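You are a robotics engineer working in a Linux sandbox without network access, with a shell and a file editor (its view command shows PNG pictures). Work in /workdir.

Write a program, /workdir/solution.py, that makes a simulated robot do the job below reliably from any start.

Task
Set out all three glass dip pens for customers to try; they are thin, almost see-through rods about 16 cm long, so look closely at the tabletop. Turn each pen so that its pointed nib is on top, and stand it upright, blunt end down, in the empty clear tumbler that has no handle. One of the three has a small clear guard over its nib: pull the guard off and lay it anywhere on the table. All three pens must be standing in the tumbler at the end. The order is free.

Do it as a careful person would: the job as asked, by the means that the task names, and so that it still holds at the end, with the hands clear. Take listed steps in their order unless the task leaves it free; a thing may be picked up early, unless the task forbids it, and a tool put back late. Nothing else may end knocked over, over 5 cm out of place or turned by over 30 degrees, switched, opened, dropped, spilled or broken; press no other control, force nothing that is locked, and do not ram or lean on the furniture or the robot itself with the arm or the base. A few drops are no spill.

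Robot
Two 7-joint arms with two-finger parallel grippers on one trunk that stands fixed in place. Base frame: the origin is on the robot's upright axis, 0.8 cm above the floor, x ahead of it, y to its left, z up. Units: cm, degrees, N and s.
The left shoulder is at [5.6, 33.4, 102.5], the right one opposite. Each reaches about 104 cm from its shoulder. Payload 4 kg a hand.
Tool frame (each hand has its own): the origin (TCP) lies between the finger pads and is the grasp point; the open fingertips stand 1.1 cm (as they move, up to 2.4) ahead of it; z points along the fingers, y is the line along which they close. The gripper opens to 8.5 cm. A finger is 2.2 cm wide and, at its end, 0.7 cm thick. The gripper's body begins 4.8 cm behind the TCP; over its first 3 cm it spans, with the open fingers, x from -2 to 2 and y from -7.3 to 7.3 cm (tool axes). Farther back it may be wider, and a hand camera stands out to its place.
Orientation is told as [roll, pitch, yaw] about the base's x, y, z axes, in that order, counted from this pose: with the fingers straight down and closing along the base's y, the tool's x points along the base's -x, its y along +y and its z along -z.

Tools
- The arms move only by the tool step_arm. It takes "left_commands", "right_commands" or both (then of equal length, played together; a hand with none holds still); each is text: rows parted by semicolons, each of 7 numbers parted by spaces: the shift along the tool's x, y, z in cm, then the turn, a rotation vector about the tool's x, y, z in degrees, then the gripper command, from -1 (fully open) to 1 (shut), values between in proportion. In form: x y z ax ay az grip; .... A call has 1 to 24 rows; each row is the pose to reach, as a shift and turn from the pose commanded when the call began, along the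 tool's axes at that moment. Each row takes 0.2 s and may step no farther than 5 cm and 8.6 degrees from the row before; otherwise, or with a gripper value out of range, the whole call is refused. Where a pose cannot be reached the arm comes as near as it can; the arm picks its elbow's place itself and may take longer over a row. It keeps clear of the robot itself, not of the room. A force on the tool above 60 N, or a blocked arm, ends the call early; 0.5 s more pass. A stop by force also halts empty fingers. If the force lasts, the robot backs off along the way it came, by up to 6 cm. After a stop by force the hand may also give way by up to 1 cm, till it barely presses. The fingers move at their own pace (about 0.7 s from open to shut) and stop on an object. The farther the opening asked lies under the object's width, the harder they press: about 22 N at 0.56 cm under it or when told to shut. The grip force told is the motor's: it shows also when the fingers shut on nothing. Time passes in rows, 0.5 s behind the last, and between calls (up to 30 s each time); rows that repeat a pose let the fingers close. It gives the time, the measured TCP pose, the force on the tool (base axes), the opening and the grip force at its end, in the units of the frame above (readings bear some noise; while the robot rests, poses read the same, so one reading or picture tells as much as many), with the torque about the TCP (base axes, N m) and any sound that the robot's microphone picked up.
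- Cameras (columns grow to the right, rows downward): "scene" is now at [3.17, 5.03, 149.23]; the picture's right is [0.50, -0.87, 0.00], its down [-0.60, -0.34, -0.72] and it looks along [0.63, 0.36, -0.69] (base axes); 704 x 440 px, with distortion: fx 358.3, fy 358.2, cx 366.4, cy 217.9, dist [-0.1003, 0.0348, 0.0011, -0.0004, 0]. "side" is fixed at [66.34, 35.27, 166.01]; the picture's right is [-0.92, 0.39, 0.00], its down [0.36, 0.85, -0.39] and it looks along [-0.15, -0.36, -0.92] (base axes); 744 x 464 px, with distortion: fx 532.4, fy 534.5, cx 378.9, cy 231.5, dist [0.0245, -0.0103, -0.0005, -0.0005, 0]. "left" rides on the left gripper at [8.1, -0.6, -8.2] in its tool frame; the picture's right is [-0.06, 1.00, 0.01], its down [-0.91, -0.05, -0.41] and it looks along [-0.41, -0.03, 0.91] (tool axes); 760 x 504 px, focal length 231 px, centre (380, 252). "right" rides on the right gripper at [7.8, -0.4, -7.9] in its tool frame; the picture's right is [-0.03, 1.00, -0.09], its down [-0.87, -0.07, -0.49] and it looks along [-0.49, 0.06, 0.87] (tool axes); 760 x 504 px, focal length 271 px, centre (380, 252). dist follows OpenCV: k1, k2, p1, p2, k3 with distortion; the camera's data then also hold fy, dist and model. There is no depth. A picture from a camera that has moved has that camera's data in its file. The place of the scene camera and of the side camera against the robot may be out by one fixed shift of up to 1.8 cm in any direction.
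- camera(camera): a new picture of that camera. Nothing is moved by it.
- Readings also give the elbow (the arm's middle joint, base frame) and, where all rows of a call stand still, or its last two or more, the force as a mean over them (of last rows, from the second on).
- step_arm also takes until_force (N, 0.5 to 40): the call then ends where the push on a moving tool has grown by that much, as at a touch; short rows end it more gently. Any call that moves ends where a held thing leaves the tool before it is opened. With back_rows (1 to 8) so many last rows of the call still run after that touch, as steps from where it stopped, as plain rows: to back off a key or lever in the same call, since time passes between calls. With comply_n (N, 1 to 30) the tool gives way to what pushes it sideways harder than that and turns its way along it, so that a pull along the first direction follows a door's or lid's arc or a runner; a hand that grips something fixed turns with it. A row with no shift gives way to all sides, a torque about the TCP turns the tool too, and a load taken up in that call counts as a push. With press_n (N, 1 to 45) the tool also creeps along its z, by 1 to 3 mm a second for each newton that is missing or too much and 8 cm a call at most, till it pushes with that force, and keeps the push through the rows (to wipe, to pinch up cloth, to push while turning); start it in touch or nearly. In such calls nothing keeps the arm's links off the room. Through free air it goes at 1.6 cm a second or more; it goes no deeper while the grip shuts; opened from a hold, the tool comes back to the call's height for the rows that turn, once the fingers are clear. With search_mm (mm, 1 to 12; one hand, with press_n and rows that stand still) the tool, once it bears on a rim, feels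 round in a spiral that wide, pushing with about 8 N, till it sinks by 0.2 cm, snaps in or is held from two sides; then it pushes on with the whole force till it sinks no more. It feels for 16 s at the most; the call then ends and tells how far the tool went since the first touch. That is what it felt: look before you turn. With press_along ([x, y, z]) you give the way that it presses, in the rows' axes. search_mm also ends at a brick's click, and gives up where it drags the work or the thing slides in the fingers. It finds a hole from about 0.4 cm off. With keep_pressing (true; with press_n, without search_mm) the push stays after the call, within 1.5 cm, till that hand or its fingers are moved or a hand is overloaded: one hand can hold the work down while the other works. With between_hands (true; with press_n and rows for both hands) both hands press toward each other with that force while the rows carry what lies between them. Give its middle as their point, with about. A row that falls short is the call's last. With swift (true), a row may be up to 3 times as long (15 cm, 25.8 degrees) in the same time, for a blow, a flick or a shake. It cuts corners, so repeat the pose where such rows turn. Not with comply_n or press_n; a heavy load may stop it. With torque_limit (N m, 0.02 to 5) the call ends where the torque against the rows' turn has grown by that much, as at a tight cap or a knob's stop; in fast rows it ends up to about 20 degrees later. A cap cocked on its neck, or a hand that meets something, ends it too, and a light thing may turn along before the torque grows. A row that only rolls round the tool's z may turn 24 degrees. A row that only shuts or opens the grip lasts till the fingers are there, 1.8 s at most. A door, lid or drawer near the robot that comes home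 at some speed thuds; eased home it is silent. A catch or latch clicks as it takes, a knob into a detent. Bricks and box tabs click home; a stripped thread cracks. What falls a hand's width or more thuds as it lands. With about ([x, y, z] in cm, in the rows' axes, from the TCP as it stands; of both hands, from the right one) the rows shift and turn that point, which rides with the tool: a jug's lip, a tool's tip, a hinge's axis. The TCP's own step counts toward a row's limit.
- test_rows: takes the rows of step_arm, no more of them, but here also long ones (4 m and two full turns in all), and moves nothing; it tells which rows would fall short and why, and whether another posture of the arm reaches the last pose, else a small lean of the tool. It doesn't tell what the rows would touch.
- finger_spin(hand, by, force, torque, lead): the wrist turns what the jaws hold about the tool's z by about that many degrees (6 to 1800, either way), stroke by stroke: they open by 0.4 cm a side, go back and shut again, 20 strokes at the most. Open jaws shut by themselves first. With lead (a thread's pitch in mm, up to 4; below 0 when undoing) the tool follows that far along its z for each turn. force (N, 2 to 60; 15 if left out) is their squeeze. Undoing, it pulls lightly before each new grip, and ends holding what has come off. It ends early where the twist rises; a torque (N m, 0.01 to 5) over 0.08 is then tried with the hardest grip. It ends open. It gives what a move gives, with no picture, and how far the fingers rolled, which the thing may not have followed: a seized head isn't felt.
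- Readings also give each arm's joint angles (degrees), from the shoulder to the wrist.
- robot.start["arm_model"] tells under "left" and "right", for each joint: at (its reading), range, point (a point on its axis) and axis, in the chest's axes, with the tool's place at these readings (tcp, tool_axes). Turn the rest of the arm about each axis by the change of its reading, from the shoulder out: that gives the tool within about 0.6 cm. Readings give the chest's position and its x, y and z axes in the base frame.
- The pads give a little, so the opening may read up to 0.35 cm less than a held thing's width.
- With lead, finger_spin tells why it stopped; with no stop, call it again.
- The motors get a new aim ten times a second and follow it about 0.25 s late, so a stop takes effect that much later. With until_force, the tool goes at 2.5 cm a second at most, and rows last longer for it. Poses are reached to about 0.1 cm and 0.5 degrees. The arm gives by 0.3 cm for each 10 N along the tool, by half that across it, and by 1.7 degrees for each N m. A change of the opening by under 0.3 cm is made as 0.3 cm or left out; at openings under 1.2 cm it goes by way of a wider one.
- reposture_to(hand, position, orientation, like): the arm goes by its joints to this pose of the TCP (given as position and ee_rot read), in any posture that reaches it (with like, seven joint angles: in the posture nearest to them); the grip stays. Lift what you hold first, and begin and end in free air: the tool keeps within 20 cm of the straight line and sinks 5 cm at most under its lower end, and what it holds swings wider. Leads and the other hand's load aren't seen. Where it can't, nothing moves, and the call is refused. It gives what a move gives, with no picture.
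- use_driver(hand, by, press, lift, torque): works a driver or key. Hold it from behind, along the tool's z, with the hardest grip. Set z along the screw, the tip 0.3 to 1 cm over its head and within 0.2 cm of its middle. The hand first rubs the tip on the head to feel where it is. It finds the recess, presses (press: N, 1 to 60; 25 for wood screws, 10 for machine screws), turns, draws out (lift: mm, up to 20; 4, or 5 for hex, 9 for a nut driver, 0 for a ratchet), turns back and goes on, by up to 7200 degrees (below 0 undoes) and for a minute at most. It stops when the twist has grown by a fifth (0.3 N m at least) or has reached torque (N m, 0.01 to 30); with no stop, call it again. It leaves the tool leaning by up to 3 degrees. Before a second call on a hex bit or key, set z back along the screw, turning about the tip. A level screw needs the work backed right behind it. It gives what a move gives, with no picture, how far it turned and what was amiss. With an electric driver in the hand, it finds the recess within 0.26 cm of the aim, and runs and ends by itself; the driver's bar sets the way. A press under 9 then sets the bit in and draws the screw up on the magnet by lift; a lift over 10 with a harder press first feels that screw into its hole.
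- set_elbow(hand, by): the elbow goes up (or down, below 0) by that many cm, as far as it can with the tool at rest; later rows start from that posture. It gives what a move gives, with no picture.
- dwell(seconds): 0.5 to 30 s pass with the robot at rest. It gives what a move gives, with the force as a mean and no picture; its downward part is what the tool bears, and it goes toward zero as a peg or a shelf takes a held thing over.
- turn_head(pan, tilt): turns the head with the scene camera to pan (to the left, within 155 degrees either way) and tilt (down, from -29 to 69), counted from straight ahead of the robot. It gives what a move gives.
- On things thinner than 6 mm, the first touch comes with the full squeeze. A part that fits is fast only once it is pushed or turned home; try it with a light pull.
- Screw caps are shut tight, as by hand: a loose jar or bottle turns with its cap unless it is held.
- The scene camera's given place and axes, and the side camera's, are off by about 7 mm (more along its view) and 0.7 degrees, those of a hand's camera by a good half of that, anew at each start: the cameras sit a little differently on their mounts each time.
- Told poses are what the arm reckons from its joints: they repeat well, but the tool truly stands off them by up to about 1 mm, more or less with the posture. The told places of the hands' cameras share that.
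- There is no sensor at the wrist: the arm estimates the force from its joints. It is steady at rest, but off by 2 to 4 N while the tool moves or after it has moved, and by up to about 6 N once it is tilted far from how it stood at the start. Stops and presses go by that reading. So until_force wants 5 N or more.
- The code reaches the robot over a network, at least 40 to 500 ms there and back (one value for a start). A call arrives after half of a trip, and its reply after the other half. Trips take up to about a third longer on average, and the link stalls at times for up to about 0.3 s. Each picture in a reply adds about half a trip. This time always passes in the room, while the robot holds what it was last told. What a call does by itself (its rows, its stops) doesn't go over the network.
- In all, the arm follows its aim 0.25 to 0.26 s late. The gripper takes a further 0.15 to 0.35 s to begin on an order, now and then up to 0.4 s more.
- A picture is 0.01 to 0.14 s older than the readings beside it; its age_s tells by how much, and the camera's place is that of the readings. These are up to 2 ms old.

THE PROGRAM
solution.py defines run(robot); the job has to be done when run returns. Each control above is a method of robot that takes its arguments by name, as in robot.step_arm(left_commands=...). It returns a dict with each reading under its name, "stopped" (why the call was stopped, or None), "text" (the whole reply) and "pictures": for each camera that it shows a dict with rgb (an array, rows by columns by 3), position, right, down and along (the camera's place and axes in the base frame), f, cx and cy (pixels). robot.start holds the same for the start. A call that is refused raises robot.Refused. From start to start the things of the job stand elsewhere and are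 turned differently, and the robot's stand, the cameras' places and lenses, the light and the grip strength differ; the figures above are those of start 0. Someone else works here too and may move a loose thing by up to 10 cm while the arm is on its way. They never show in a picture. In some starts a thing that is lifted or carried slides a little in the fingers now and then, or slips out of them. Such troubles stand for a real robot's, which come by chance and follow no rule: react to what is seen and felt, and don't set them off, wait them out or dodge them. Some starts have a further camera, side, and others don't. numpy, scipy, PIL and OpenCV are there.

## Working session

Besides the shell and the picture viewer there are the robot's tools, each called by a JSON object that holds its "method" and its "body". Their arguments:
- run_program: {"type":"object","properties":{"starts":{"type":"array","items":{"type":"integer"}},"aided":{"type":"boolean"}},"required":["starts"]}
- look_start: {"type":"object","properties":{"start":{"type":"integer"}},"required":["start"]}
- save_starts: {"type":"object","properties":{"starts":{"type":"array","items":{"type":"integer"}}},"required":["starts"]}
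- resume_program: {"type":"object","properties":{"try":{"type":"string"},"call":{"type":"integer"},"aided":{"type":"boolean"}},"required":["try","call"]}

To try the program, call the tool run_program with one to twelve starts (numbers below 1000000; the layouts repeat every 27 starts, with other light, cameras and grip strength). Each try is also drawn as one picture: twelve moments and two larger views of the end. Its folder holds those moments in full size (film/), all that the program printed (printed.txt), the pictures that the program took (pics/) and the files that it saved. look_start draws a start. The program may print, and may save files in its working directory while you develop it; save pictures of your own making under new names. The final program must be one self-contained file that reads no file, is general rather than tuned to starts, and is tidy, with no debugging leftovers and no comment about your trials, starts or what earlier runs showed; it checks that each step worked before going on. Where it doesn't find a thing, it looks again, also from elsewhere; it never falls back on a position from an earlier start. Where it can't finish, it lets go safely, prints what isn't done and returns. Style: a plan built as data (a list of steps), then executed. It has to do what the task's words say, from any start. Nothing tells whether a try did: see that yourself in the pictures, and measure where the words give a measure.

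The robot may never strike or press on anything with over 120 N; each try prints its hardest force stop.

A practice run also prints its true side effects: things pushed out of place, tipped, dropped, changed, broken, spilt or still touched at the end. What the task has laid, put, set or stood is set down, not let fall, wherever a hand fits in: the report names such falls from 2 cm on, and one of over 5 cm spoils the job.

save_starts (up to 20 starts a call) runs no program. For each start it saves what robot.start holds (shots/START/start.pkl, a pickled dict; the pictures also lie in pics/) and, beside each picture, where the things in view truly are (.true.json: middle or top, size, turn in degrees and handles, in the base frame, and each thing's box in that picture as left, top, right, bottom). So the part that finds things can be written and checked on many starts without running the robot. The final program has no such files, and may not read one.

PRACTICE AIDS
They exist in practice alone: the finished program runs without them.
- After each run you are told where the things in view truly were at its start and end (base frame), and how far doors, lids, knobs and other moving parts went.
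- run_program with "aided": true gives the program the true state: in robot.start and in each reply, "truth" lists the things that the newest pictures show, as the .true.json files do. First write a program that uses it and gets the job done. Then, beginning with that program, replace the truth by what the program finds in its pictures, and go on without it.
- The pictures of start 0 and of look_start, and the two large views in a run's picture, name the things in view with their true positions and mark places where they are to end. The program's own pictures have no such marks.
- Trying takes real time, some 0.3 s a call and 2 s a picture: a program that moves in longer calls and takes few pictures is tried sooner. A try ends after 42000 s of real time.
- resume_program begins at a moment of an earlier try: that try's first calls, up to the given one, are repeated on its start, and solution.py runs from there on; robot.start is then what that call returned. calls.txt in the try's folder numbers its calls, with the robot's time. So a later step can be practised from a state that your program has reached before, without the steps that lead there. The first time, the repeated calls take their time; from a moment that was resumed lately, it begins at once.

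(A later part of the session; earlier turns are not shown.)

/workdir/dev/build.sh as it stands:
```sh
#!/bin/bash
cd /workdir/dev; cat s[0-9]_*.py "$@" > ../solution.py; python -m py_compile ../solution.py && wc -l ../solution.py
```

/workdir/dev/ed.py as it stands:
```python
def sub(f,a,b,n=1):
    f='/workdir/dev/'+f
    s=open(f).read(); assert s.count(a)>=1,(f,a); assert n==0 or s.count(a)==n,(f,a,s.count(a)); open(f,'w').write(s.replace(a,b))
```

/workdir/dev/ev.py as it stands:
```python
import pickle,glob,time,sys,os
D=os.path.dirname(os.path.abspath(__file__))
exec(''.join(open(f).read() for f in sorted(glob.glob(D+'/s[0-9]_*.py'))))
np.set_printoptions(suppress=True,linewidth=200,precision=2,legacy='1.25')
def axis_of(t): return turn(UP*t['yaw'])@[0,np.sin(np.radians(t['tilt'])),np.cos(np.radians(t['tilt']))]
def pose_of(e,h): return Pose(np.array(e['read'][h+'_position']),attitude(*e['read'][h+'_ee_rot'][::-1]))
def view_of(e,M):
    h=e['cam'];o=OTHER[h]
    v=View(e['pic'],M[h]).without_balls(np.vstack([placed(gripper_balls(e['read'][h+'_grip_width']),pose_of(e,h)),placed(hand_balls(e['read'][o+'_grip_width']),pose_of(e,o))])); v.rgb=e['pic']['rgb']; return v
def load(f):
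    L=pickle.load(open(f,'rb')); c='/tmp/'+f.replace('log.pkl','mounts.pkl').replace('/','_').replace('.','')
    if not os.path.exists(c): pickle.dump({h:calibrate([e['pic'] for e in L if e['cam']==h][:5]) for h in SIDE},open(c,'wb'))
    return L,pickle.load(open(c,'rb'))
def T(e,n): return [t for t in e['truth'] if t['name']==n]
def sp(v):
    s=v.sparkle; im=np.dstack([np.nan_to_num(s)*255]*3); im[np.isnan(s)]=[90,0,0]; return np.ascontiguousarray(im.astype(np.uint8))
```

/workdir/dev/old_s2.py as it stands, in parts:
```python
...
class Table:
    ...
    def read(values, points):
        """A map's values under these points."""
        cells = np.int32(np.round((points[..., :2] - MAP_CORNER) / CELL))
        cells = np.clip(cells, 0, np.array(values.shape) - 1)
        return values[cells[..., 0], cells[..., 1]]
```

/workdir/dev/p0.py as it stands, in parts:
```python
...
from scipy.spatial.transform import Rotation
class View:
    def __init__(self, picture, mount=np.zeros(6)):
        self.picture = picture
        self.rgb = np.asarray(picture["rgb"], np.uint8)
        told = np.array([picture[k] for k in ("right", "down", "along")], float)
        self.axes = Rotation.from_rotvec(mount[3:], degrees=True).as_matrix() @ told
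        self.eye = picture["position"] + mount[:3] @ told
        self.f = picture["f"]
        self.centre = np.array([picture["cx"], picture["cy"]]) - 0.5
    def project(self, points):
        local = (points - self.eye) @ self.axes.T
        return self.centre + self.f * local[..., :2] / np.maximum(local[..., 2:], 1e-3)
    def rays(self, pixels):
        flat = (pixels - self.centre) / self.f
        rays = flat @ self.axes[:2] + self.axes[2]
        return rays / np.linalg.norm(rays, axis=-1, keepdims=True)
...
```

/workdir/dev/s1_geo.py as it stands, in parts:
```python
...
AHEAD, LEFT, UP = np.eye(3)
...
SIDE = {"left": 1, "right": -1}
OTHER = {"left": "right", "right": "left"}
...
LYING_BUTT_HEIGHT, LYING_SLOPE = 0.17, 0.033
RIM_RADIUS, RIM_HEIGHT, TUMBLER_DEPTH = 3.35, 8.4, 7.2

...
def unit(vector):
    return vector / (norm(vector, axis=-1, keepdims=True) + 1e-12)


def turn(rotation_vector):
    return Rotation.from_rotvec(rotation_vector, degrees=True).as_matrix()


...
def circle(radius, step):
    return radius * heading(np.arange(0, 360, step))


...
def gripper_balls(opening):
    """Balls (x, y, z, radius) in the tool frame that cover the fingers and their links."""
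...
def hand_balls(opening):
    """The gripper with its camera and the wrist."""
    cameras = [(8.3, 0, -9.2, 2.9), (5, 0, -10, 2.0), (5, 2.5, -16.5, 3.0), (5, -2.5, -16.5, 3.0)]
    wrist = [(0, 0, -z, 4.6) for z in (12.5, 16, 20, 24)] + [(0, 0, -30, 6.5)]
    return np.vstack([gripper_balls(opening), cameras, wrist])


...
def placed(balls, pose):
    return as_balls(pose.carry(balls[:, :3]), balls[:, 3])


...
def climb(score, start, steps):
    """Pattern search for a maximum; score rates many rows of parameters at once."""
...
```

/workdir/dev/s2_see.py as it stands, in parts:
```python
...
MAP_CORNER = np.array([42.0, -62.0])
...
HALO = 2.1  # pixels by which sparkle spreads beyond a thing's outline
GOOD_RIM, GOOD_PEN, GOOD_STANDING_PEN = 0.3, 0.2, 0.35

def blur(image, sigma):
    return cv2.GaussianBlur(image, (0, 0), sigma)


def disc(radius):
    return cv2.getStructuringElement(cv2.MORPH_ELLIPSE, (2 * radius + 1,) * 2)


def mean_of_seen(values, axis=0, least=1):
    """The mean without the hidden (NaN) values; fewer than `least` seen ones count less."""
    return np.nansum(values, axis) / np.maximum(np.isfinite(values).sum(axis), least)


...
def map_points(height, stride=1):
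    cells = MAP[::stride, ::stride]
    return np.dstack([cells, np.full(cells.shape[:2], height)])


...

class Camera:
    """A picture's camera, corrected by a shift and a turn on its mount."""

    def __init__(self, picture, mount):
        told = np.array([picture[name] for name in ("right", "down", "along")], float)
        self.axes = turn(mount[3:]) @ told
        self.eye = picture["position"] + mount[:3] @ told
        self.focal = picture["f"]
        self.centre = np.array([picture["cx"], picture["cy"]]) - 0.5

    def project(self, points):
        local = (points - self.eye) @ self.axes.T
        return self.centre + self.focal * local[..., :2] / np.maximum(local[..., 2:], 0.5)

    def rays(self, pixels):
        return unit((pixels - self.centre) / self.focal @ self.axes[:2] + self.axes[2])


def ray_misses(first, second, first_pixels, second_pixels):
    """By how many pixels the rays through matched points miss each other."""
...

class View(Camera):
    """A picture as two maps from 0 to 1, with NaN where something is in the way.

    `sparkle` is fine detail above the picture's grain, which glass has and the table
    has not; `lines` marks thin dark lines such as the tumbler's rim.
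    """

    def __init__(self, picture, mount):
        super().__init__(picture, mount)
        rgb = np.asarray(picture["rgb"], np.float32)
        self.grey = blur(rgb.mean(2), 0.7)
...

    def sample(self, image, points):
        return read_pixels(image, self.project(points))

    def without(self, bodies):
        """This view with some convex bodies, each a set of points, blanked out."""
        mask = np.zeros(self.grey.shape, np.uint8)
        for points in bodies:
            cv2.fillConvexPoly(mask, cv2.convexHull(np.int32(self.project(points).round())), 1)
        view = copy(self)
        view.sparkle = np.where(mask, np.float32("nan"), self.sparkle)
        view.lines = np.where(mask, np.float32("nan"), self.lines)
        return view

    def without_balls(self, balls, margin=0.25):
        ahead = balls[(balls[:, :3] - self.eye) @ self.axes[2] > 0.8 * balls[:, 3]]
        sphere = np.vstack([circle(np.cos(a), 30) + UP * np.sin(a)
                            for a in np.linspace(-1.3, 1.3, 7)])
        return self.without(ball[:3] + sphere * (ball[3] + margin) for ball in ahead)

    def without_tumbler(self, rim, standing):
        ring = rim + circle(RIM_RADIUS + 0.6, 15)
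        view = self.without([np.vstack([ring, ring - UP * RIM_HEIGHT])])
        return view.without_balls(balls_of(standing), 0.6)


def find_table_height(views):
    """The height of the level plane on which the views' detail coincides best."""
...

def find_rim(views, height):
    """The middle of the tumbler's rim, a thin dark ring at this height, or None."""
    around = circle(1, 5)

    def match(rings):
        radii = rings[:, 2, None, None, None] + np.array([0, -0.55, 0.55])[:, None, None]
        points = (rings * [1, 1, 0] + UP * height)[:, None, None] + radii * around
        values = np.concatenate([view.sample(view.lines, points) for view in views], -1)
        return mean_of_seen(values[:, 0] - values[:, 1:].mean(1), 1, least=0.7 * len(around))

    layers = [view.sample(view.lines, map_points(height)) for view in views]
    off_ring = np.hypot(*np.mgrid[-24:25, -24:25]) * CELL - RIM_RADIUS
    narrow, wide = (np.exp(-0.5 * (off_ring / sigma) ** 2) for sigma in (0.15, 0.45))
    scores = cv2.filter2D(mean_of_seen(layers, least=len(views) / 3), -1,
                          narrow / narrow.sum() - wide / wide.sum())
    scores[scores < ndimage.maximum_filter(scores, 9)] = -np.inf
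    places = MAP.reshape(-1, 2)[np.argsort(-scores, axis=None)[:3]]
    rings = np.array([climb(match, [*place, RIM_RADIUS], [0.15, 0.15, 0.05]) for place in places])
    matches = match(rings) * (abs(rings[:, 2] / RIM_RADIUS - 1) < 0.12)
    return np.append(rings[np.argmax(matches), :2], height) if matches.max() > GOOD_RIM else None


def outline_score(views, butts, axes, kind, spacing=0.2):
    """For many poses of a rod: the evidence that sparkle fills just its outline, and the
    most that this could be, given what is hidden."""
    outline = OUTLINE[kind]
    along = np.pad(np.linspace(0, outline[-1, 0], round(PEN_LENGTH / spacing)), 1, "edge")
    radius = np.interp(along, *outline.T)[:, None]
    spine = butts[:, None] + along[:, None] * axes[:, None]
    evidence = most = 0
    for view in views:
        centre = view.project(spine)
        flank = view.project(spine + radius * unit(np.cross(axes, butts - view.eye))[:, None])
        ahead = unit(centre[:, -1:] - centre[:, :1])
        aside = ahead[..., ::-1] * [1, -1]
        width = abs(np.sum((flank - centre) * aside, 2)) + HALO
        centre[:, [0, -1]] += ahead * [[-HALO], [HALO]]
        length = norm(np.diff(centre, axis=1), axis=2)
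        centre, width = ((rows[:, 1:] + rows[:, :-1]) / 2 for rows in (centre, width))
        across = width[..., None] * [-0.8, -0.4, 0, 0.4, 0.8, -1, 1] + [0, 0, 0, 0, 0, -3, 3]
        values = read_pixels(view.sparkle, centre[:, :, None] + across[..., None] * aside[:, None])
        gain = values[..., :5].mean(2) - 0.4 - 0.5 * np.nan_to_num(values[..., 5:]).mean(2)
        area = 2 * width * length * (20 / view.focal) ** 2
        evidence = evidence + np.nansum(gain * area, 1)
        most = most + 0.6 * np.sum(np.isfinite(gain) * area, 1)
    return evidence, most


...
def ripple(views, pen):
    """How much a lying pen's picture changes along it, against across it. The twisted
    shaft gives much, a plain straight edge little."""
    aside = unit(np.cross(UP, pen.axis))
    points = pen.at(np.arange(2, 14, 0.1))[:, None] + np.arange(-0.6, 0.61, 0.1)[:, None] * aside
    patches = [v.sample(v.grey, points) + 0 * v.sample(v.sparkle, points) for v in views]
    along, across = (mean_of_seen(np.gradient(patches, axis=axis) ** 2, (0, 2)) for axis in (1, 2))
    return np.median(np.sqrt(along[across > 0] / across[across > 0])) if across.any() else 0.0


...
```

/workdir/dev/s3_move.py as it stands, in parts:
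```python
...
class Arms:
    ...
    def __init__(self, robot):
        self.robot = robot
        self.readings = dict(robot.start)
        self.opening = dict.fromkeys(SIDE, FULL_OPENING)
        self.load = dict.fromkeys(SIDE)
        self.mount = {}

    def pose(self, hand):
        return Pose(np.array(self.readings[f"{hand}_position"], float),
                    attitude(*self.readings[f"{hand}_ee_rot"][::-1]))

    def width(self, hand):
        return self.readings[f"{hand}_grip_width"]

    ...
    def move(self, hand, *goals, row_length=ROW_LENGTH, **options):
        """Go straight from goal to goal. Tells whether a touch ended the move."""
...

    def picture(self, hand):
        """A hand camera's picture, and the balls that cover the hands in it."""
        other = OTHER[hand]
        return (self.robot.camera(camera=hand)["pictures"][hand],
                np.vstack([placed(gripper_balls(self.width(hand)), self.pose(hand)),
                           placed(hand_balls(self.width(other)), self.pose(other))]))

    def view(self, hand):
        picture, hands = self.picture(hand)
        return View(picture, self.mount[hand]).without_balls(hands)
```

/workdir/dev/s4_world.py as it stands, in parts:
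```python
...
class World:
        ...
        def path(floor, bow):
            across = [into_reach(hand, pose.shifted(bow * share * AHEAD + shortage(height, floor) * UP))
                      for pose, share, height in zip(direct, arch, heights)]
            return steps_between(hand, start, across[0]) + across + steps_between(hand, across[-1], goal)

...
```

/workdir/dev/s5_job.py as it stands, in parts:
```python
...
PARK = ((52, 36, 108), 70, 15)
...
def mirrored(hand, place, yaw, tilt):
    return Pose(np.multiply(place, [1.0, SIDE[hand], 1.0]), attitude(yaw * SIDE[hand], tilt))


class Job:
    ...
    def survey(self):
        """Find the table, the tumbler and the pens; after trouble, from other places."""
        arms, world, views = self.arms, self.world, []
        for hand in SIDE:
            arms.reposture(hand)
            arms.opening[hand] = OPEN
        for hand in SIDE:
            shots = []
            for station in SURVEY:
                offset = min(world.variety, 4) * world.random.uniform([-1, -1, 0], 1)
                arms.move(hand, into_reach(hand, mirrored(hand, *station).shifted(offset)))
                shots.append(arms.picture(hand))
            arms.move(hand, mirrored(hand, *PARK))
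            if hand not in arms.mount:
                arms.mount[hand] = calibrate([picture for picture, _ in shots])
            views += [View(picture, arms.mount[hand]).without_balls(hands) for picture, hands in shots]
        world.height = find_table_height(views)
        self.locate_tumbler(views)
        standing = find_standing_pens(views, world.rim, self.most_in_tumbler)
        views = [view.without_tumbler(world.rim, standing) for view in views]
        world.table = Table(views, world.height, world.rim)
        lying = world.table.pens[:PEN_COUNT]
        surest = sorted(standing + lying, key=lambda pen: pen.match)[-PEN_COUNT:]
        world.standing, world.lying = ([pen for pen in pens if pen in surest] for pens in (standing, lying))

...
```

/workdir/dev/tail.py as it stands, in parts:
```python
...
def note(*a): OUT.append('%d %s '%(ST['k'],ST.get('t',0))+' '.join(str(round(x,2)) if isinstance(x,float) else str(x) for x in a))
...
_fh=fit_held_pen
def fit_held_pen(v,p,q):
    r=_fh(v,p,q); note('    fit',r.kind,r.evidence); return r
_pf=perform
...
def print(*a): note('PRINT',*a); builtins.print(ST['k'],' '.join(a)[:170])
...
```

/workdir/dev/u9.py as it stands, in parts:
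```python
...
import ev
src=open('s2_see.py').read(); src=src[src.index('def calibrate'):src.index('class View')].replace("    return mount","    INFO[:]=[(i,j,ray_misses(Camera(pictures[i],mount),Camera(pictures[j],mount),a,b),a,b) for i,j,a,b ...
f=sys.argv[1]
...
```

```bash
cd /workdir/dev && cat > truths.py <<'EOF'
TUMB={}
import pickle,glob,re
try: TUMB=pickle.load(open('/tmp/tumb.pkl','rb'))
except Exception:
    for f in sorted(glob.glob('/workdir/runs/01[134]_*/log.pkl')):
        L=pickle.load(open(f,'rb')); g=[t for e in L for t in e['truth'] or [] if t['name']=='rinse glass'][0]; TUMB[int(re.search(r'start(\d+)',f).group(1))]=g['centre']
    pickle.dump(TUMB,open('/tmp/tumb.pkl','wb'))
TUMB.update({30:[66.7,7.1,84.1],40:[62.1,-2.4,84.8],34:[59.0,-1.2,83.3],29:[66.0,-19.2,84.1],31:[66.8,-0.1,84.2],32:[61.6,-32.3,83.8]})
def start_of(f): return int(re.search(r'start(\d+)',f).group(1))
EOF
cat > cal_new.py <<'EOF'
def top_view(view, height, cell):
    """The picture laid on the table's plane with its contrast evened out, and where it is valid."""
    points = np.dstack([np.stack(np.mgrid[:round(60/cell), :round(120/cell)], -1) * cell + MAP_CORNER, np.full((round(60/cell), round(120/cell)), height)])
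    grey = view.sample(np.log(view.grey + 20) + 0 * view.sparkle, points)
    valid = np.isfinite(grey)
    grey = np.nan_to_num(grey, nan=np.nanmean(grey))
    detail = blur(grey, 1.0) - blur(grey, 6)
    detail = detail / (np.sqrt(blur(detail ** 2, 10)) + 0.04)
    return np.uint8(np.clip(128 + 60 * detail, 0, 255)), cv2.erode(np.uint8(valid), disc(12)), view.project(points).astype(np.float32)

def matched(views, height, cell=0.125, win=21, ncc=0.7):
    tops = [top_view(v, height, cell) for v in views]
    pairs = []
    for i, j in combinations(range(len(views)), 2):
        (a, va, pa), (b, vb, pb) = tops[i], tops[j]
        here = cv2.goodFeaturesToTrack(a, 400, 0.1, 6, mask=va & vb, blockSize=7)
        if here is None: continue
        there, ok, err = cv2.calcOpticalFlowPyrLK(a, b, here, None, winSize=(win, win), maxLevel=2)
        back, ok2, _ = cv2.calcOpticalFlowPyrLK(b, a, there, None, winSize=(win, win), maxLevel=2)
        keep = (ok & ok2).ravel().astype(bool) & (norm(back - here, axis=2).ravel() < 0.5)
        for k in np.flatnonzero(keep):
            keep[k] = np.corrcoef(cv2.getRectSubPix(a, (win, win), tuple(here[k, 0])).ravel(), cv2.getRectSubPix(b, (win, win), tuple(there[k, 0])).ravel())[0, 1] > ncc
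        if keep.any():
            pairs.append((i, j, *(cv2.remap(p, q[keep], None, cv2.INTER_LINEAR)[:, 0].astype(float) for p, q in ((pa, here), (pb, there)))))
    return pairs

def solve(pictures, hands, pairs, prior=0.7):
    def misses(trial):
        mounts = dict(zip(SIDE, trial.reshape(2, 6)))
        cameras = [Camera(p, mounts[h]) for p, h in zip(pictures, hands)]
        return np.concatenate([ray_misses(cameras[i], cameras[j], here, there) for i, j, here, there in pairs] + [prior * trial])
    m = np.zeros(12)
    for tolerance in (3, 1, 0.4):
        r = optimize.least_squares(misses, m, loss="cauchy", f_scale=tolerance); m = r.x
    return dict(zip(SIDE, m.reshape(2, 6))), r.fun
EOF
cat > u10.py <<'EOF'
from ev import *
from truths import *
from multiprocessing import Pool
exec(open('cal_new.py').read())
def rimerr(V,c):
    errs=[]; around=circle(1,5)
    for v in V:
        if np.isfinite(v.sample(v.lines,c+around*4.5)).mean()<.9: continue
        def match(r):
            pts=(np.pad(r,[(0,0),(0,1)])+c)[:,None,None]+(RIM_RADIUS+np.array([0,-.55,.55]))[:,None,None]*around
            val=v.sample(v.lines,pts); return np.nanmean(val[:,0]-val[:,1:].mean(1),1)
        g=np.array(list(product(np.arange(-1.6,1.7,.2),repeat=2))); errs.append(climb(match,g[np.argmax(match(g))],.1))
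    return np.sqrt(np.mean(np.sum(np.array(errs)**2,1)))
def one(f):
    cv2.setNumThreads(1)
    c='/tmp/sv_%d.pkl'%start_of(f)
    if not os.path.exists(c):
        L,M=load(f); pickle.dump((L[:10],M),open(c,'wb'))
    E,M=pickle.load(open(c,'rb')); c=np.array(TUMB[start_of(f)])+4.15*UP
    Z={h:np.zeros(6) for h in SIDE}; V0=[view_of(e,Z) for e in E]; h=find_table_height(V0)
    t=time.time(); P=matched(V0,h); N,res=solve([e['pic'] for e in E],[e['cam'] for e in E],P); t=time.time()-t
    V1,V2=[view_of(e,M) for e in E],[view_of(e,N) for e in E]
    r=[rimerr(V,c) for V in (V0,V1,V2)]; z=[find_table_height(V)+8.4-c[2] for V in (V0,V1,V2)]
    print(start_of(f),np.array(r),np.array(z),len(res),np.median(abs(res)).round(2),N['left'],N['right'],round(t,1),flush=True); return r+z
with Pool(2) as p: R=np.array(p.map(one,sorted(glob.glob('../runs/01[136]_*/log.pkl'))))
print(R.mean(0),R.std(0),R.max(0))
EOF
python u10.py
```

```text
5 [0.37 0.03 0.08] [-0.05 -0.05  0.05] 976 0.11 [-0.25 -0.37 -0.44  0.25  0.08  0.2 ] [-0.4  -0.25  0.45 -0.11 -0.3  -0.13] 1.7
2 [1.17 0.09 0.07] [-0.05 -0.05  0.05] 754 0.09 [-0.13  0.24  0.2   0.12 -0.15 -0.26] [ 0.08 -0.9  -0.09 -0.49 -0.31 -0.31] 1.8
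6 [0.48 0.21 0.18] [ 0.55 -0.05  0.25] 881 0.11 [-0.03  0.14 -0.39  0.01  0.06  0.47] [ 0.1   0.3   0.4  -0.22  0.33  0.15] 2.2
3 [0.56 0.23 0.13] [ 0.45  0.05 -0.05] 884 0.08 [-0.13  0.24  0.53 -0.33  0.02  0.37] [ 0.06 -0.05  0.81 -0.01 -0.03  0.63] 2.1
7 [0.38 0.2  0.13] [-0.05 -0.05 -0.05] 1000 0.11 [-0.04 -0.14  0.33 -0.04  0.25 -0.02] [ 0.26 -0.2   0.48 -0.1  -0.16 -0.22] 1.9
4 [0.41 0.42 0.15] [ 0.05  0.35 -0.15] 891 0.1 [ 0.17 -0.07  0.41  0.29  0.1   0.26] [ 0.13 -0.2   0.33  0.23  0.16 -0.07] 1.9
12 [0.56 0.03 0.14] [-0.15 -0.05 -0.05] 793 0.09 [-0.08  0.32  0.69  0.02  0.07 -0.  ] [-0.04  0.15 -0.72 -0.39 -0.13  0.05] 1.5
1 [0.6  0.46 0.41] [0.35 0.05 0.15] 653 0.14 [-0.23  0.3   0.33  0.04  0.1   0.42] [ 0.66 -0.18  0.01  0.02  0.53  0.35] 1.6
13 [0.51 0.31 0.21] [0.55 0.15 0.15] 614 0.1 [0.07 0.11 0.46 0.06 0.31 0.18] [-0.08 -0.15  0.8  -0.03 -0.41  0.19] 1.3
10 [0.65 0.34 0.35] [0.15 0.05 0.25] 529 0.1 [ 0.12 -0.48 -0.56 -0.08  0.   -0.04] [-0.17  0.3   0.13  0.15  0.05  0.25] 1.4
11 [0.21 0.18 0.41] [-0.05 -0.05 -0.05] 860 0.17 [ 0.08 -0.56 -0.03  0.   -0.47  0.75] [ 0.13 -0.14 -0.27  0.04  0.15  0.95] 1.8
14 [0.44 0.27 0.11] [-0.45 -0.05  0.05] 684 0.15 [ 0.18 -0.32 -0.37  0.06 -0.01 -0.52] [ 0.53  0.18 -0.87 -0.01  0.28 -0.23] 1.5
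15 [0.34 0.15 0.14] [0.05 0.15 0.05] 549 0.11 [-0.12  0.01 -0.03  0.08 -0.52 -0.1 ] [ 0.15  0.24 -0.48  0.18  0.19 -0.32] 1.3
9 [0.56 0.33 0.17] [ 0.25 -0.05  0.15] 677 0.12 [ 0.1  -0.37  0.36 -0.1   0.36 -0.03] [0.07 0.07 0.34 0.25 0.16 0.06] 1.3
16 [1.12 0.18 0.15] [1.15 0.05 0.05] 686 0.16 [-0.15 -0.54 -1.3   0.28  0.38 -0.48] [-0.13 -0.1  -0.24 -0.84 -0.1  -0.16] 1.8
29 [0.34 0.22 0.12] [0.15 0.25 0.15] 734 0.14 [ 0.05  0.01 -0.82  0.36  0.1   0.44] [ 0.16  0.06  0.09  0.05 -0.11 -0.12] 1.5
8 [0.69 0.19 0.07] [-0.25  0.05  0.05] 894 0.11 [-0.01 -0.24 -0.24 -0.07  0.24 -0.28] [-0.01  0.21  0.14  0.51 -0.09  0.21] 1.7
30 [0.42 0.12 0.11] [0.05 0.05 0.05] 541 0.09 [ 0.27 -0.25  0.51 -0.05 -0.05  0.42] [-0.32 -0.3  -0.28  0.09 -0.02 -0.43] 1.6
31 [0.45 0.25 0.18] [-0.25  0.25  0.15] 747 0.09 [ 0.19  0.03 -0.28 -0.24  0.09 -0.  ] [ 0.41 -0.03 -0.26  0.07 -0.03 -0.15] 1.4
40 [0.38 0.2  0.18] [ 0.15 -0.05  0.05] 610 0.16 [-0.32 -0.03 -0.2  -0.13 -0.42  0.53] [ 0.36 -0.27  0.53  0.13 -0.33  0.45] 1.3
32 [0.54 0.21 0.23] [0.05 0.05 0.05] 692 0.09 [-0.37 -0.17  1.03 -0.33 -0.27  0.44] [ 0.07 -0.36 -0.45  0.13 -0.21  0.17] 1.3
34 [0.75 0.7  0.19] [-0.35 -0.35  0.25] 657 0.08 [-0.07 -0.14 -1.1  -0.02 -0.33 -0.18] [ 0.09 -0.34 -0.77  0.08  0.27  0.29] 1.3
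[0.54 0.24 0.18 0.1  0.03 0.07] [0.23 0.15 0.09 0.35 0.14 0.1 ] [1.17 0.7  0.41 1.15 0.35 0.25]
```

```bash
cd /workdir/dev && sed -i 's/def matched(views, height, cell=0.125, win=21, ncc=0.7)/def matched(views, height, cell=0.125, win=21, ncc=0.7, q=0.1, lev=2)/; s/400, 0.1, 6/400, q, 6/; s/maxLevel=2/maxLevel=lev/' cal_new.py && cat > u11.py <<'EOF'
exec(open('u10.py').read().split('def one')[0])
VAR=[dict(),dict(q=.02),dict(q=.02,lev=3),dict(q=.02,lev=3,win=15),dict(q=.02,lev=3,ncc=.8),dict(q=.02,lev=2,cell=.2,win=15),dict(q=.02,lev=3,cell=.2,win=15),dict(q=.02,lev=3,cell=.2,win=11),dict(q=.02,lev=3,cell=.1,win=21)]
def one(f):
    cv2.setNumThreads(1)
    E,M=pickle.load(open('/tmp/sv_%d.pkl'%start_of(f),'rb')); c=np.array(TUMB[start_of(f)])+4.15*UP
    Z={h:np.zeros(6) for h in SIDE}; V0=[view_of(e,Z) for e in E]; h=find_table_height(V0); out=[]
    for kw in VAR:
        P=matched(V0,h,**kw); o=[]
        for prior in (.3,.7):
            N,res=solve([e['pic'] for e in E],[e['cam'] for e in E],P,prior)
            V=[copy(v) for v in V0]
            for v,e in zip(V,E): Camera.__init__(v,e['pic'],N[e['cam']])
            o.append(rimerr(V,c))
        out.append(o+[len(res)])
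    return out
with Pool(2) as p: R=np.array(p.map(one,sorted(glob.glob('../runs/01[136]_*/log.pkl'))))
for k,kw in enumerate(VAR): print(kw,R[:,k].mean(0).round(3).tolist(),R[:,k].max(0))
EOF
python u11.py
```

```text
{} [0.178, 0.179, 741.182] [   0.41    0.41 1000.  ]
{'q': 0.02} [0.166, 0.166, 1527.364] [   0.37    0.37 2425.  ]
{'q': 0.02, 'lev': 3} [0.167, 0.167, 1560.409] [   0.36    0.36 2318.  ]
{'q': 0.02, 'lev': 3, 'win': 15} [0.167, 0.166, 1466.5] [   0.4     0.38 2075.  ]
{'q': 0.02, 'lev': 3, 'ncc': 0.8} [0.17, 0.169, 1416.364] [   0.35    0.35 2037.  ]
{'q': 0.02, 'lev': 2, 'cell': 0.2, 'win': 15} [0.178, 0.177, 1033.227] [   0.42    0.42 1654.  ]
{'q': 0.02, 'lev': 3, 'cell': 0.2, 'win': 15} [0.176, 0.176, 1052.636] [   0.42    0.42 1612.  ]
{'q': 0.02, 'lev': 3, 'cell': 0.2, 'win': 11} [0.184, 0.183, 1011.227] [   0.41    0.4  1485.  ]
{'q': 0.02, 'lev': 3, 'cell': 0.1, 'win': 21} [0.164, 0.164, 1855.636] [   0.33    0.33 2615.  ]
```

```bash
cd /workdir/dev && python - <<'EOF'
from ed import sub
s=open('s2_see.py').read()
a=s.index('class Camera:'); b=s.index('class View(Camera):')
s=s[:a]+s[b:]
s=s.replace('''class View(Camera):
    """A picture as two maps from 0 to 1, with NaN where something is in the way.
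''','''class View:
    """A hand camera's picture as two maps from 0 to 1, NaN where something is in the way.
''')
s=s.replace('''    def __init__(self, picture, mount):
        super().__init__(picture, mount)
''','''    def __init__(self, picture, hand):
        self.hand, self.eye, self.focal = hand, np.array(picture["position"]), picture["f"]
        self.axes = np.array([picture[name] for name in ("right", "down", "along")])
        self.centre = np.array([picture["cx"], picture["cy"]]) - 0.5
''')
s=s.replace('''    def sample(self, image, points):
''','''    def corrected(self, mounts):
        """This view with its camera shifted and turned by its hand's six numbers."""
        view, mount = copy(self), mounts[self.hand]
        view.eye, view.axes = self.eye + mount[:3] @ self.axes, turn(mount[3:]) @ self.axes
        return view

    def project(self, points):
        local = (points - self.eye) @ self.axes.T
        return self.centre + self.focal * local[..., :2] / np.maximum(local[..., 2:], 0.5)

    def rays(self, pixels):
        return unit((pixels - self.centre) / self.focal @ self.axes[:2] + self.axes[2])

    def sample(self, image, points):
''')
s=s.replace('''def find_rim(views, height):''','''def shared_marks(views, height):
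    """For pairs of views: their numbers, and the pixels at which they show the same marks
    on the table. The pictures are laid flat on its plane, where they look alike."""
    plane = cv2.resize(map_points(height), None, fx=2, fy=2)
    flats = []
    for view in views:
        grey = np.log(view.sample(view.grey, plane) + 20)
        seen = cv2.erode(np.uint8(np.isfinite(grey)), disc(12))
        grey = np.nan_to_num(grey, nan=mean_of_seen(grey, None))
        detail = blur(grey, 1) - blur(grey, 6)
        detail = 128 + 60 * detail / (np.sqrt(blur(detail ** 2, 10)) + 0.04)
        flats.append((np.uint8(detail.clip(0, 255)), seen, np.float32(view.project(plane))))
    for i, j in combinations(range(len(views)), 2):
        images, seen, pixels = zip(flats[i], flats[j])
        here = cv2.goodFeaturesToTrack(images[0], 400, 0.02, 6, mask=seen[0] & seen[1], blockSize=7)
        if here is None:
            continue
        there, found, unlikeness = cv2.calcOpticalFlowPyrLK(*images, here, None)
        back, *_ = cv2.calcOpticalFlowPyrLK(*images[::-1], there, None)
        sure = ((found == 1) & (unlikeness < 25) & (norm(back - here, axis=2) < 0.5)).ravel()
        if sure.any():
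            yield i, j, *(cv2.remap(table, marks[sure], None, cv2.INTER_LINEAR)[:, 0]
                          for table, marks in zip(pixels, (here, there)))


def ray_misses(first, second, first_pixels, second_pixels):
    """By how many pixels two views' rays through the same marks miss each other."""
    base = second.eye - first.eye
    rays = second.rays(second_pixels)
    normal, other_normal = np.cross(base, first.rays(first_pixels)), np.cross(base, rays)
    spread = np.sqrt(np.sum(normal ** 2 + other_normal ** 2, 1)) + 1e-9
    return first.focal * np.sum(normal * rays, 1) / spread


def calibrate(views):
    """The corrections of the hand cameras' mounts that make their views agree."""
    pairs = list(shared_marks(views, find_table_height(views)))

    def misses(numbers):
        mounts = dict(zip(SIDE, numbers.reshape(2, 6)))
        trial = [view.corrected(mounts) for view in views]
        return np.concatenate([ray_misses(trial[i], trial[j], here, there)
                               for i, j, here, there in pairs] + [0.7 * numbers])

    best = np.zeros(12)
    for tolerance in (3, 1, 0.4):
        best = optimize.least_squares(misses, best, loss="cauchy", f_scale=tolerance).x
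    return dict(zip(SIDE, best.reshape(2, 6)))


def find_rim(views, height):''')
s=s.replace('''        view.sparkle = np.where(mask, np.float32("nan"), self.sparkle)
        view.lines = np.where(mask, np.float32("nan"), self.lines)
''','''        view.grey, view.sparkle, view.lines = (np.where(mask, np.float32("nan"), image)
                                               for image in (self.grey, self.sparkle, self.lines))
''')
s=s.replace("patches = [v.sample(v.grey, points) + 0 * v.sample(v.sparkle, points) for v in views]","patches = [view.sample(view.grey, points) for view in views]")
open('s2_see.py','w').write(s)
s=open('s3_move.py').read()
s=s[:s.index('    def picture(self, hand):')]+'''    def view(self, hand):
        """A new view from a hand's camera, with the hands blanked out."""
        other = OTHER[hand]
        view = View(self.robot.camera(camera=hand)["pictures"][hand], hand).corrected(self.mounts)
        return view.without_balls(np.vstack([placed(gripper_balls(self.width(hand)), self.pose(hand)),
                                             placed(hand_balls(self.width(other)), self.pose(other))]))


'''
s=s.replace("self.mount = {}","self.mounts = dict.fromkeys(SIDE, np.zeros(6))")
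open('s3_move.py','w').write(s)
sub('s5_job.py','''            shots = []
''','')
sub('s5_job.py','''                shots.append(arms.picture(hand))
            arms.move(hand, mirrored(hand, *PARK))
            if hand not in arms.mount:
                arms.mount[hand] = calibrate([picture for picture, _ in shots])
            views += [View(picture, arms.mount[hand]).without_balls(hands) for picture, hands in shots]
''','''                views.append(arms.view(hand))
            arms.move(hand, mirrored(hand, *PARK))
        change = calibrate(views)
        arms.mounts = {hand: arms.mounts[hand] + change[hand] for hand in SIDE}
        views = [view.corrected(change) for view in views]
''')
sub('ev.py',"View(e['pic'],M[h]).without","View(e['pic'],h).corrected(M).without")
sub('ev.py',"""{h:calibrate([e['pic'] for e in L if e['cam']==h][:5]) for h in SIDE}""","calibrate([view_of(e,dict.fromkeys(SIDE,np.zeros(6))) for e in L[:10]])")
EOF
rm -f /tmp/*mountspkl /tmp/sv_*; cat > u12.py <<'EOF'
import ev
from ev import *
from truths import *
from multiprocessing import Pool
exec('def rimerr'+open('u10.py').read().split('def rimerr')[1].split('def one')[0])
src=open('s2_see.py').read(); src=src[src.index('def find_rim'):src.index('def outline_score')].replace("    return np.append(rings","    return np.append(rings[np.argmax(matches)],matches.max())\n    return np.append(rings"); exec(src)
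def one(f):
    cv2.setNumThreads(1)
    L,M=load(f); pickle.dump((L[:10],M),open('/tmp/sv_%d.pkl'%start_of(f),'wb')); c=np.array(TUMB[start_of(f)])+4.15*UP
    V=[view_of(e,M) for e in L[:10]]; z=find_table_height(V)+8.4
    def both(V): return find_rim(V,z)[2:],find_rim([v.without_tumbler(c,[]) for v in V],z)[2:]
    o='%d err %.2f dz %.2f survey %s %s'%(start_of(f),rimerr(V,c),z-c[2],*both(V))
    if '016' in f:
        for name,groups in (('watch',[[e] for e in L if e['tag'][:4] in('pick','hold') and e['cam']=='right'][::4]),('line',np.reshape([e for e in L if e['tag'][:5]=='stand'],(-1,2))),('insp',np.reshape([e for e in L if e['tag'][:3]=='see'],(-1,3)))):
            R=np.array([both([view_of(e,M) for e in g]) for g in groups]); o+=' %s %s/%.2f'%(name,R[:,0,1],R[:,1,1].max())
    print(o,flush=True)
with Pool(2) as p: p.map(one,sorted(glob.glob('../runs/01[136]_*/log.pkl')))
EOF
python u12.py
```

```text
2 err 0.06 dz 0.05 survey [3.33 0.84] [3.37 0.14]
5 err 0.07 dz -0.05 survey [3.39 0.93] [3.18 0.16]
6 err 0.19 dz -0.05 survey [3.42 0.82] [3.14 0.2 ]
3 err 0.11 dz 0.05 survey [3.39 0.9 ] [3.26 0.16]
7 err 0.12 dz -0.05 survey [3.41 0.89] [3.01 0.22]
4 err 0.13 dz -0.15 survey [3.41 0.82] [3.39 0.14]
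1 err 0.30 dz 0.05 survey [3.43 0.91] [3.41 0.25]
12 err 0.18 dz -0.05 survey [3.36 0.91] [3.28 0.26]
10 err 0.31 dz 0.15 survey [3.38 0.79] [3.21 0.19]
13 err 0.20 dz 0.15 survey [3.42 0.86] [3.34 0.2 ]
11 err 0.33 dz -0.15 survey [3.39 0.79] [3.44 0.2 ]
14 err 0.10 dz 0.05 survey [3.37 0.93] [3.12 0.17]
15 err 0.16 dz 0.05 survey [3.37 0.82] [3.36 0.16]
9 err 0.18 dz 0.15 survey [3.39 0.91] [3.39 0.28]
16 err 0.18 dz 0.05 survey [3.4  0.78] [3.41 0.18]
29 err 0.13 dz 0.15 survey [3.35 0.88] [3.23 0.21] watch [0.94 0.89 0.82]/0.42 line [0.97 0.83 0.82]/0.24 insp [0.79 0.75 0.73]/0.29
8 err 0.06 dz 0.05 survey [3.38 0.85] [3.34 0.18]
30 err 0.09 dz 0.05 survey [3.37 0.81] [3.32 0.21] watch [0.96 0.89 0.83]/0.46 line [0.84 0.78 0.71]/0.50 insp [0.88 0.84 0.8 ]/0.24
31 err 0.20 dz 0.15 survey [3.4  0.88] [3.29 0.27] watch [0.97 0.91 0.88]/0.47 line [0.9  0.86 0.7 ]/0.43 insp [0.91 0.86 0.81]/0.31
40 err 0.09 dz -0.05 survey [3.4  0.85] [3.46 0.19] watch [0.97 0.92 0.86]/0.35 line [0.87 0.86 0.81 0.83]/0.34 insp [0.87 0.82 0.79]/0.27
32 err 0.23 dz 0.05 survey [3.41 0.93] [3.38 0.19] watch [0.95 0.92 0.9 ]/0.24 line [0.9  0.87 0.81]/0.34 insp [0.91 0.88 0.85]/0.25multiprocessing.pool.RemoteTraceback: 
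"""
Traceback (most recent call last):
  File "/workdir/dev/u12.py", line 15, in one
    R=np.array([both([view_of(e,M) for e in g]) for g in groups]); o+=' %s %s/%.2f'%(name,R[:,0,1],R[:,1,1].max())
                                                                                          ~^^^^^^^
IndexError: too many indices for array: array is 1-dimensional, but 3 were indexed
"""

The above exception was the direct cause of the following exception:

Traceback (most recent call last):
  File "/workdir/dev/u12.py", line 17, in <module>
    with Pool(2) as p: p.map(one,sorted(glob.glob('../runs/01[136]_*/log.pkl')))
                       ~~~~~^^^^^^^^^^^^^^^^^^^^^^^^^^^^^^^^^^^^^^^^^^^^^^^^^^^^
IndexError: too many indices for array: array is 1-dimensional, but 3 were indexed
```

```bash
cd /workdir/dev && python - <<'EOF'
from ed import sub
sub('s2_see.py','GOOD_RIM, GOOD_PEN, GOOD_STANDING_PEN = 0.3, 0.2, 0.35','GOOD_RIM, GOOD_PEN, GOOD_STANDING_PEN = 0.53, 0.2, 0.4')
sub('s1_geo.py','3.35, 8.4, 7.2','3.38, 8.4, 7.2')
sub('tail.py',"note('    fit',r.kind,r.evidence); return r","""note('    fit',r.kind,r.evidence,r.match)
    if ST['job'].guard_is_off and ST['step'][:5]!='stand': x=_fh(v,replace(p,kind='guarded pen'),q); note('    fit (guarded)',x.evidence,x.match)
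    return r""")
EOF
./build.sh tail.py; cd ..; for s in 30 40 29 31 32; do echo == $s; grep -h "close\|fit\|held" runs/016_start$s/out.txt | cut -c1-150 | head -9; done
```

```text
1377 ../solution.py
== 30
28 61.7   close guarded pen 0.7 [-0.08  0.23  0.01] 
32 65.5   close guarded pen 0.58 [-0.06 -0.   -0.  ] 
46 88.5     fit pen 17.34
46 88.5     fit guarded pen 19.64
46 88.5   held left guarded pen 0.56 dbutt [-0.08  0.    0.59] dnib [0.16 0.   0.14] 
58 111.0     fit pen 16.51
58 111.0   held left pen 0.5 dbutt [ 0.46 -0.18  0.2 ] dnib [0.43 0.29 0.24] 
68 135.5     fit pen 8.9
68 135.5   held right pen 0.7 dbutt [ 0.67 -0.27  1.07] dnib [0.68 0.1  1.07] 
== 40
28 43.7   close guarded pen 0.75 [0.   0.26 0.01] 
32 47.1   close guarded pen 0.67 [-0.  0. -0.] 
45 65.5     fit pen 11.09
45 65.5     fit guarded pen 12.77
45 65.5   held left guarded pen 0.54 dbutt [ 0.11  0.05 -0.27] dnib [-0.07 -0.09  0.05] 
57 86.7     fit pen 9.26
57 86.7   held left pen 0.45 dbutt [ 0.04  0.09 -0.13] dnib [-0.06 -0.14  0.03] 
67 111.1     fit pen 10.07
67 111.1   held right pen 0.58 dbutt [0.28 0.44 1.27] dnib [ 1.05 -0.16  0.84] 
== 29
28 39.4   close guarded pen 0.85 [-0.05 -0.13  0.  ] 
32 42.2   close guarded pen 0.77 [-0.02  0.03 -0.  ] 
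45 59.3     fit pen 13.14
45 59.3     fit guarded pen 14.76
45 59.3   held left guarded pen 0.63 dbutt [ 0.18 -0.05  0.34] dnib [ 0.43  0.09 -0.15] 
57 79.8     fit pen 13.02
57 79.8   held left pen 0.64 dbutt [ 0.04 -0.07 -0.23] dnib [-0.08  0.12  0.02] 
68 106.2     fit pen 7.75
68 106.2   held right pen 0.72 dbutt [-0.26  0.03  1.34] dnib [ 0.7  -0.01  0.79] 
== 31
28 61.1   close guarded pen 0.72 [0.02 0.06 0.  ] 
32 64.9   close guarded pen 0.55 [-0.01 -0.06 -0.  ] 
45 84.1     fit pen 15.88
45 84.1     fit guarded pen 18.75
45 84.1   held left guarded pen 0.68 dbutt [ 0.15 -0.    0.1 ] dnib [ 0.17 -0.    0.06] 
57 110.6     fit pen 15.51
57 110.6   held left pen 0.64 dbutt [-0.01 -0.03  0.01] dnib [-0.03  0.06  0.05] 
67 134.3     fit pen 12.19
67 134.3   held right pen 0.56 dbutt [ 0.24 -0.13  0.24] dnib [0.04 0.05 0.36] 
== 32
28 47.4   close guarded pen 0.86 [-0.09 -0.09 -0.  ] 
32 51.2   close guarded pen 0.8 [ 0.01 -0.12  0.  ] 
45 72.0     fit pen 12.35
45 72.0     fit guarded pen 15.09
45 72.0   held left guarded pen 0.61 dbutt [ 0.3  -0.02 -0.24] dnib [0.16 0.03 0.01] 
57 94.3     fit pen 11.86
57 94.3   held left pen 0.55 dbutt [0.14 0.05 0.  ] dnib [ 0.09 -0.09  0.08] 
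68 124.5     fit pen 12.39
68 124.5   held right pen 0.64 dbutt [-0.17  0.07  0.53] dnib [ 0.23 -0.03  0.29] 
```

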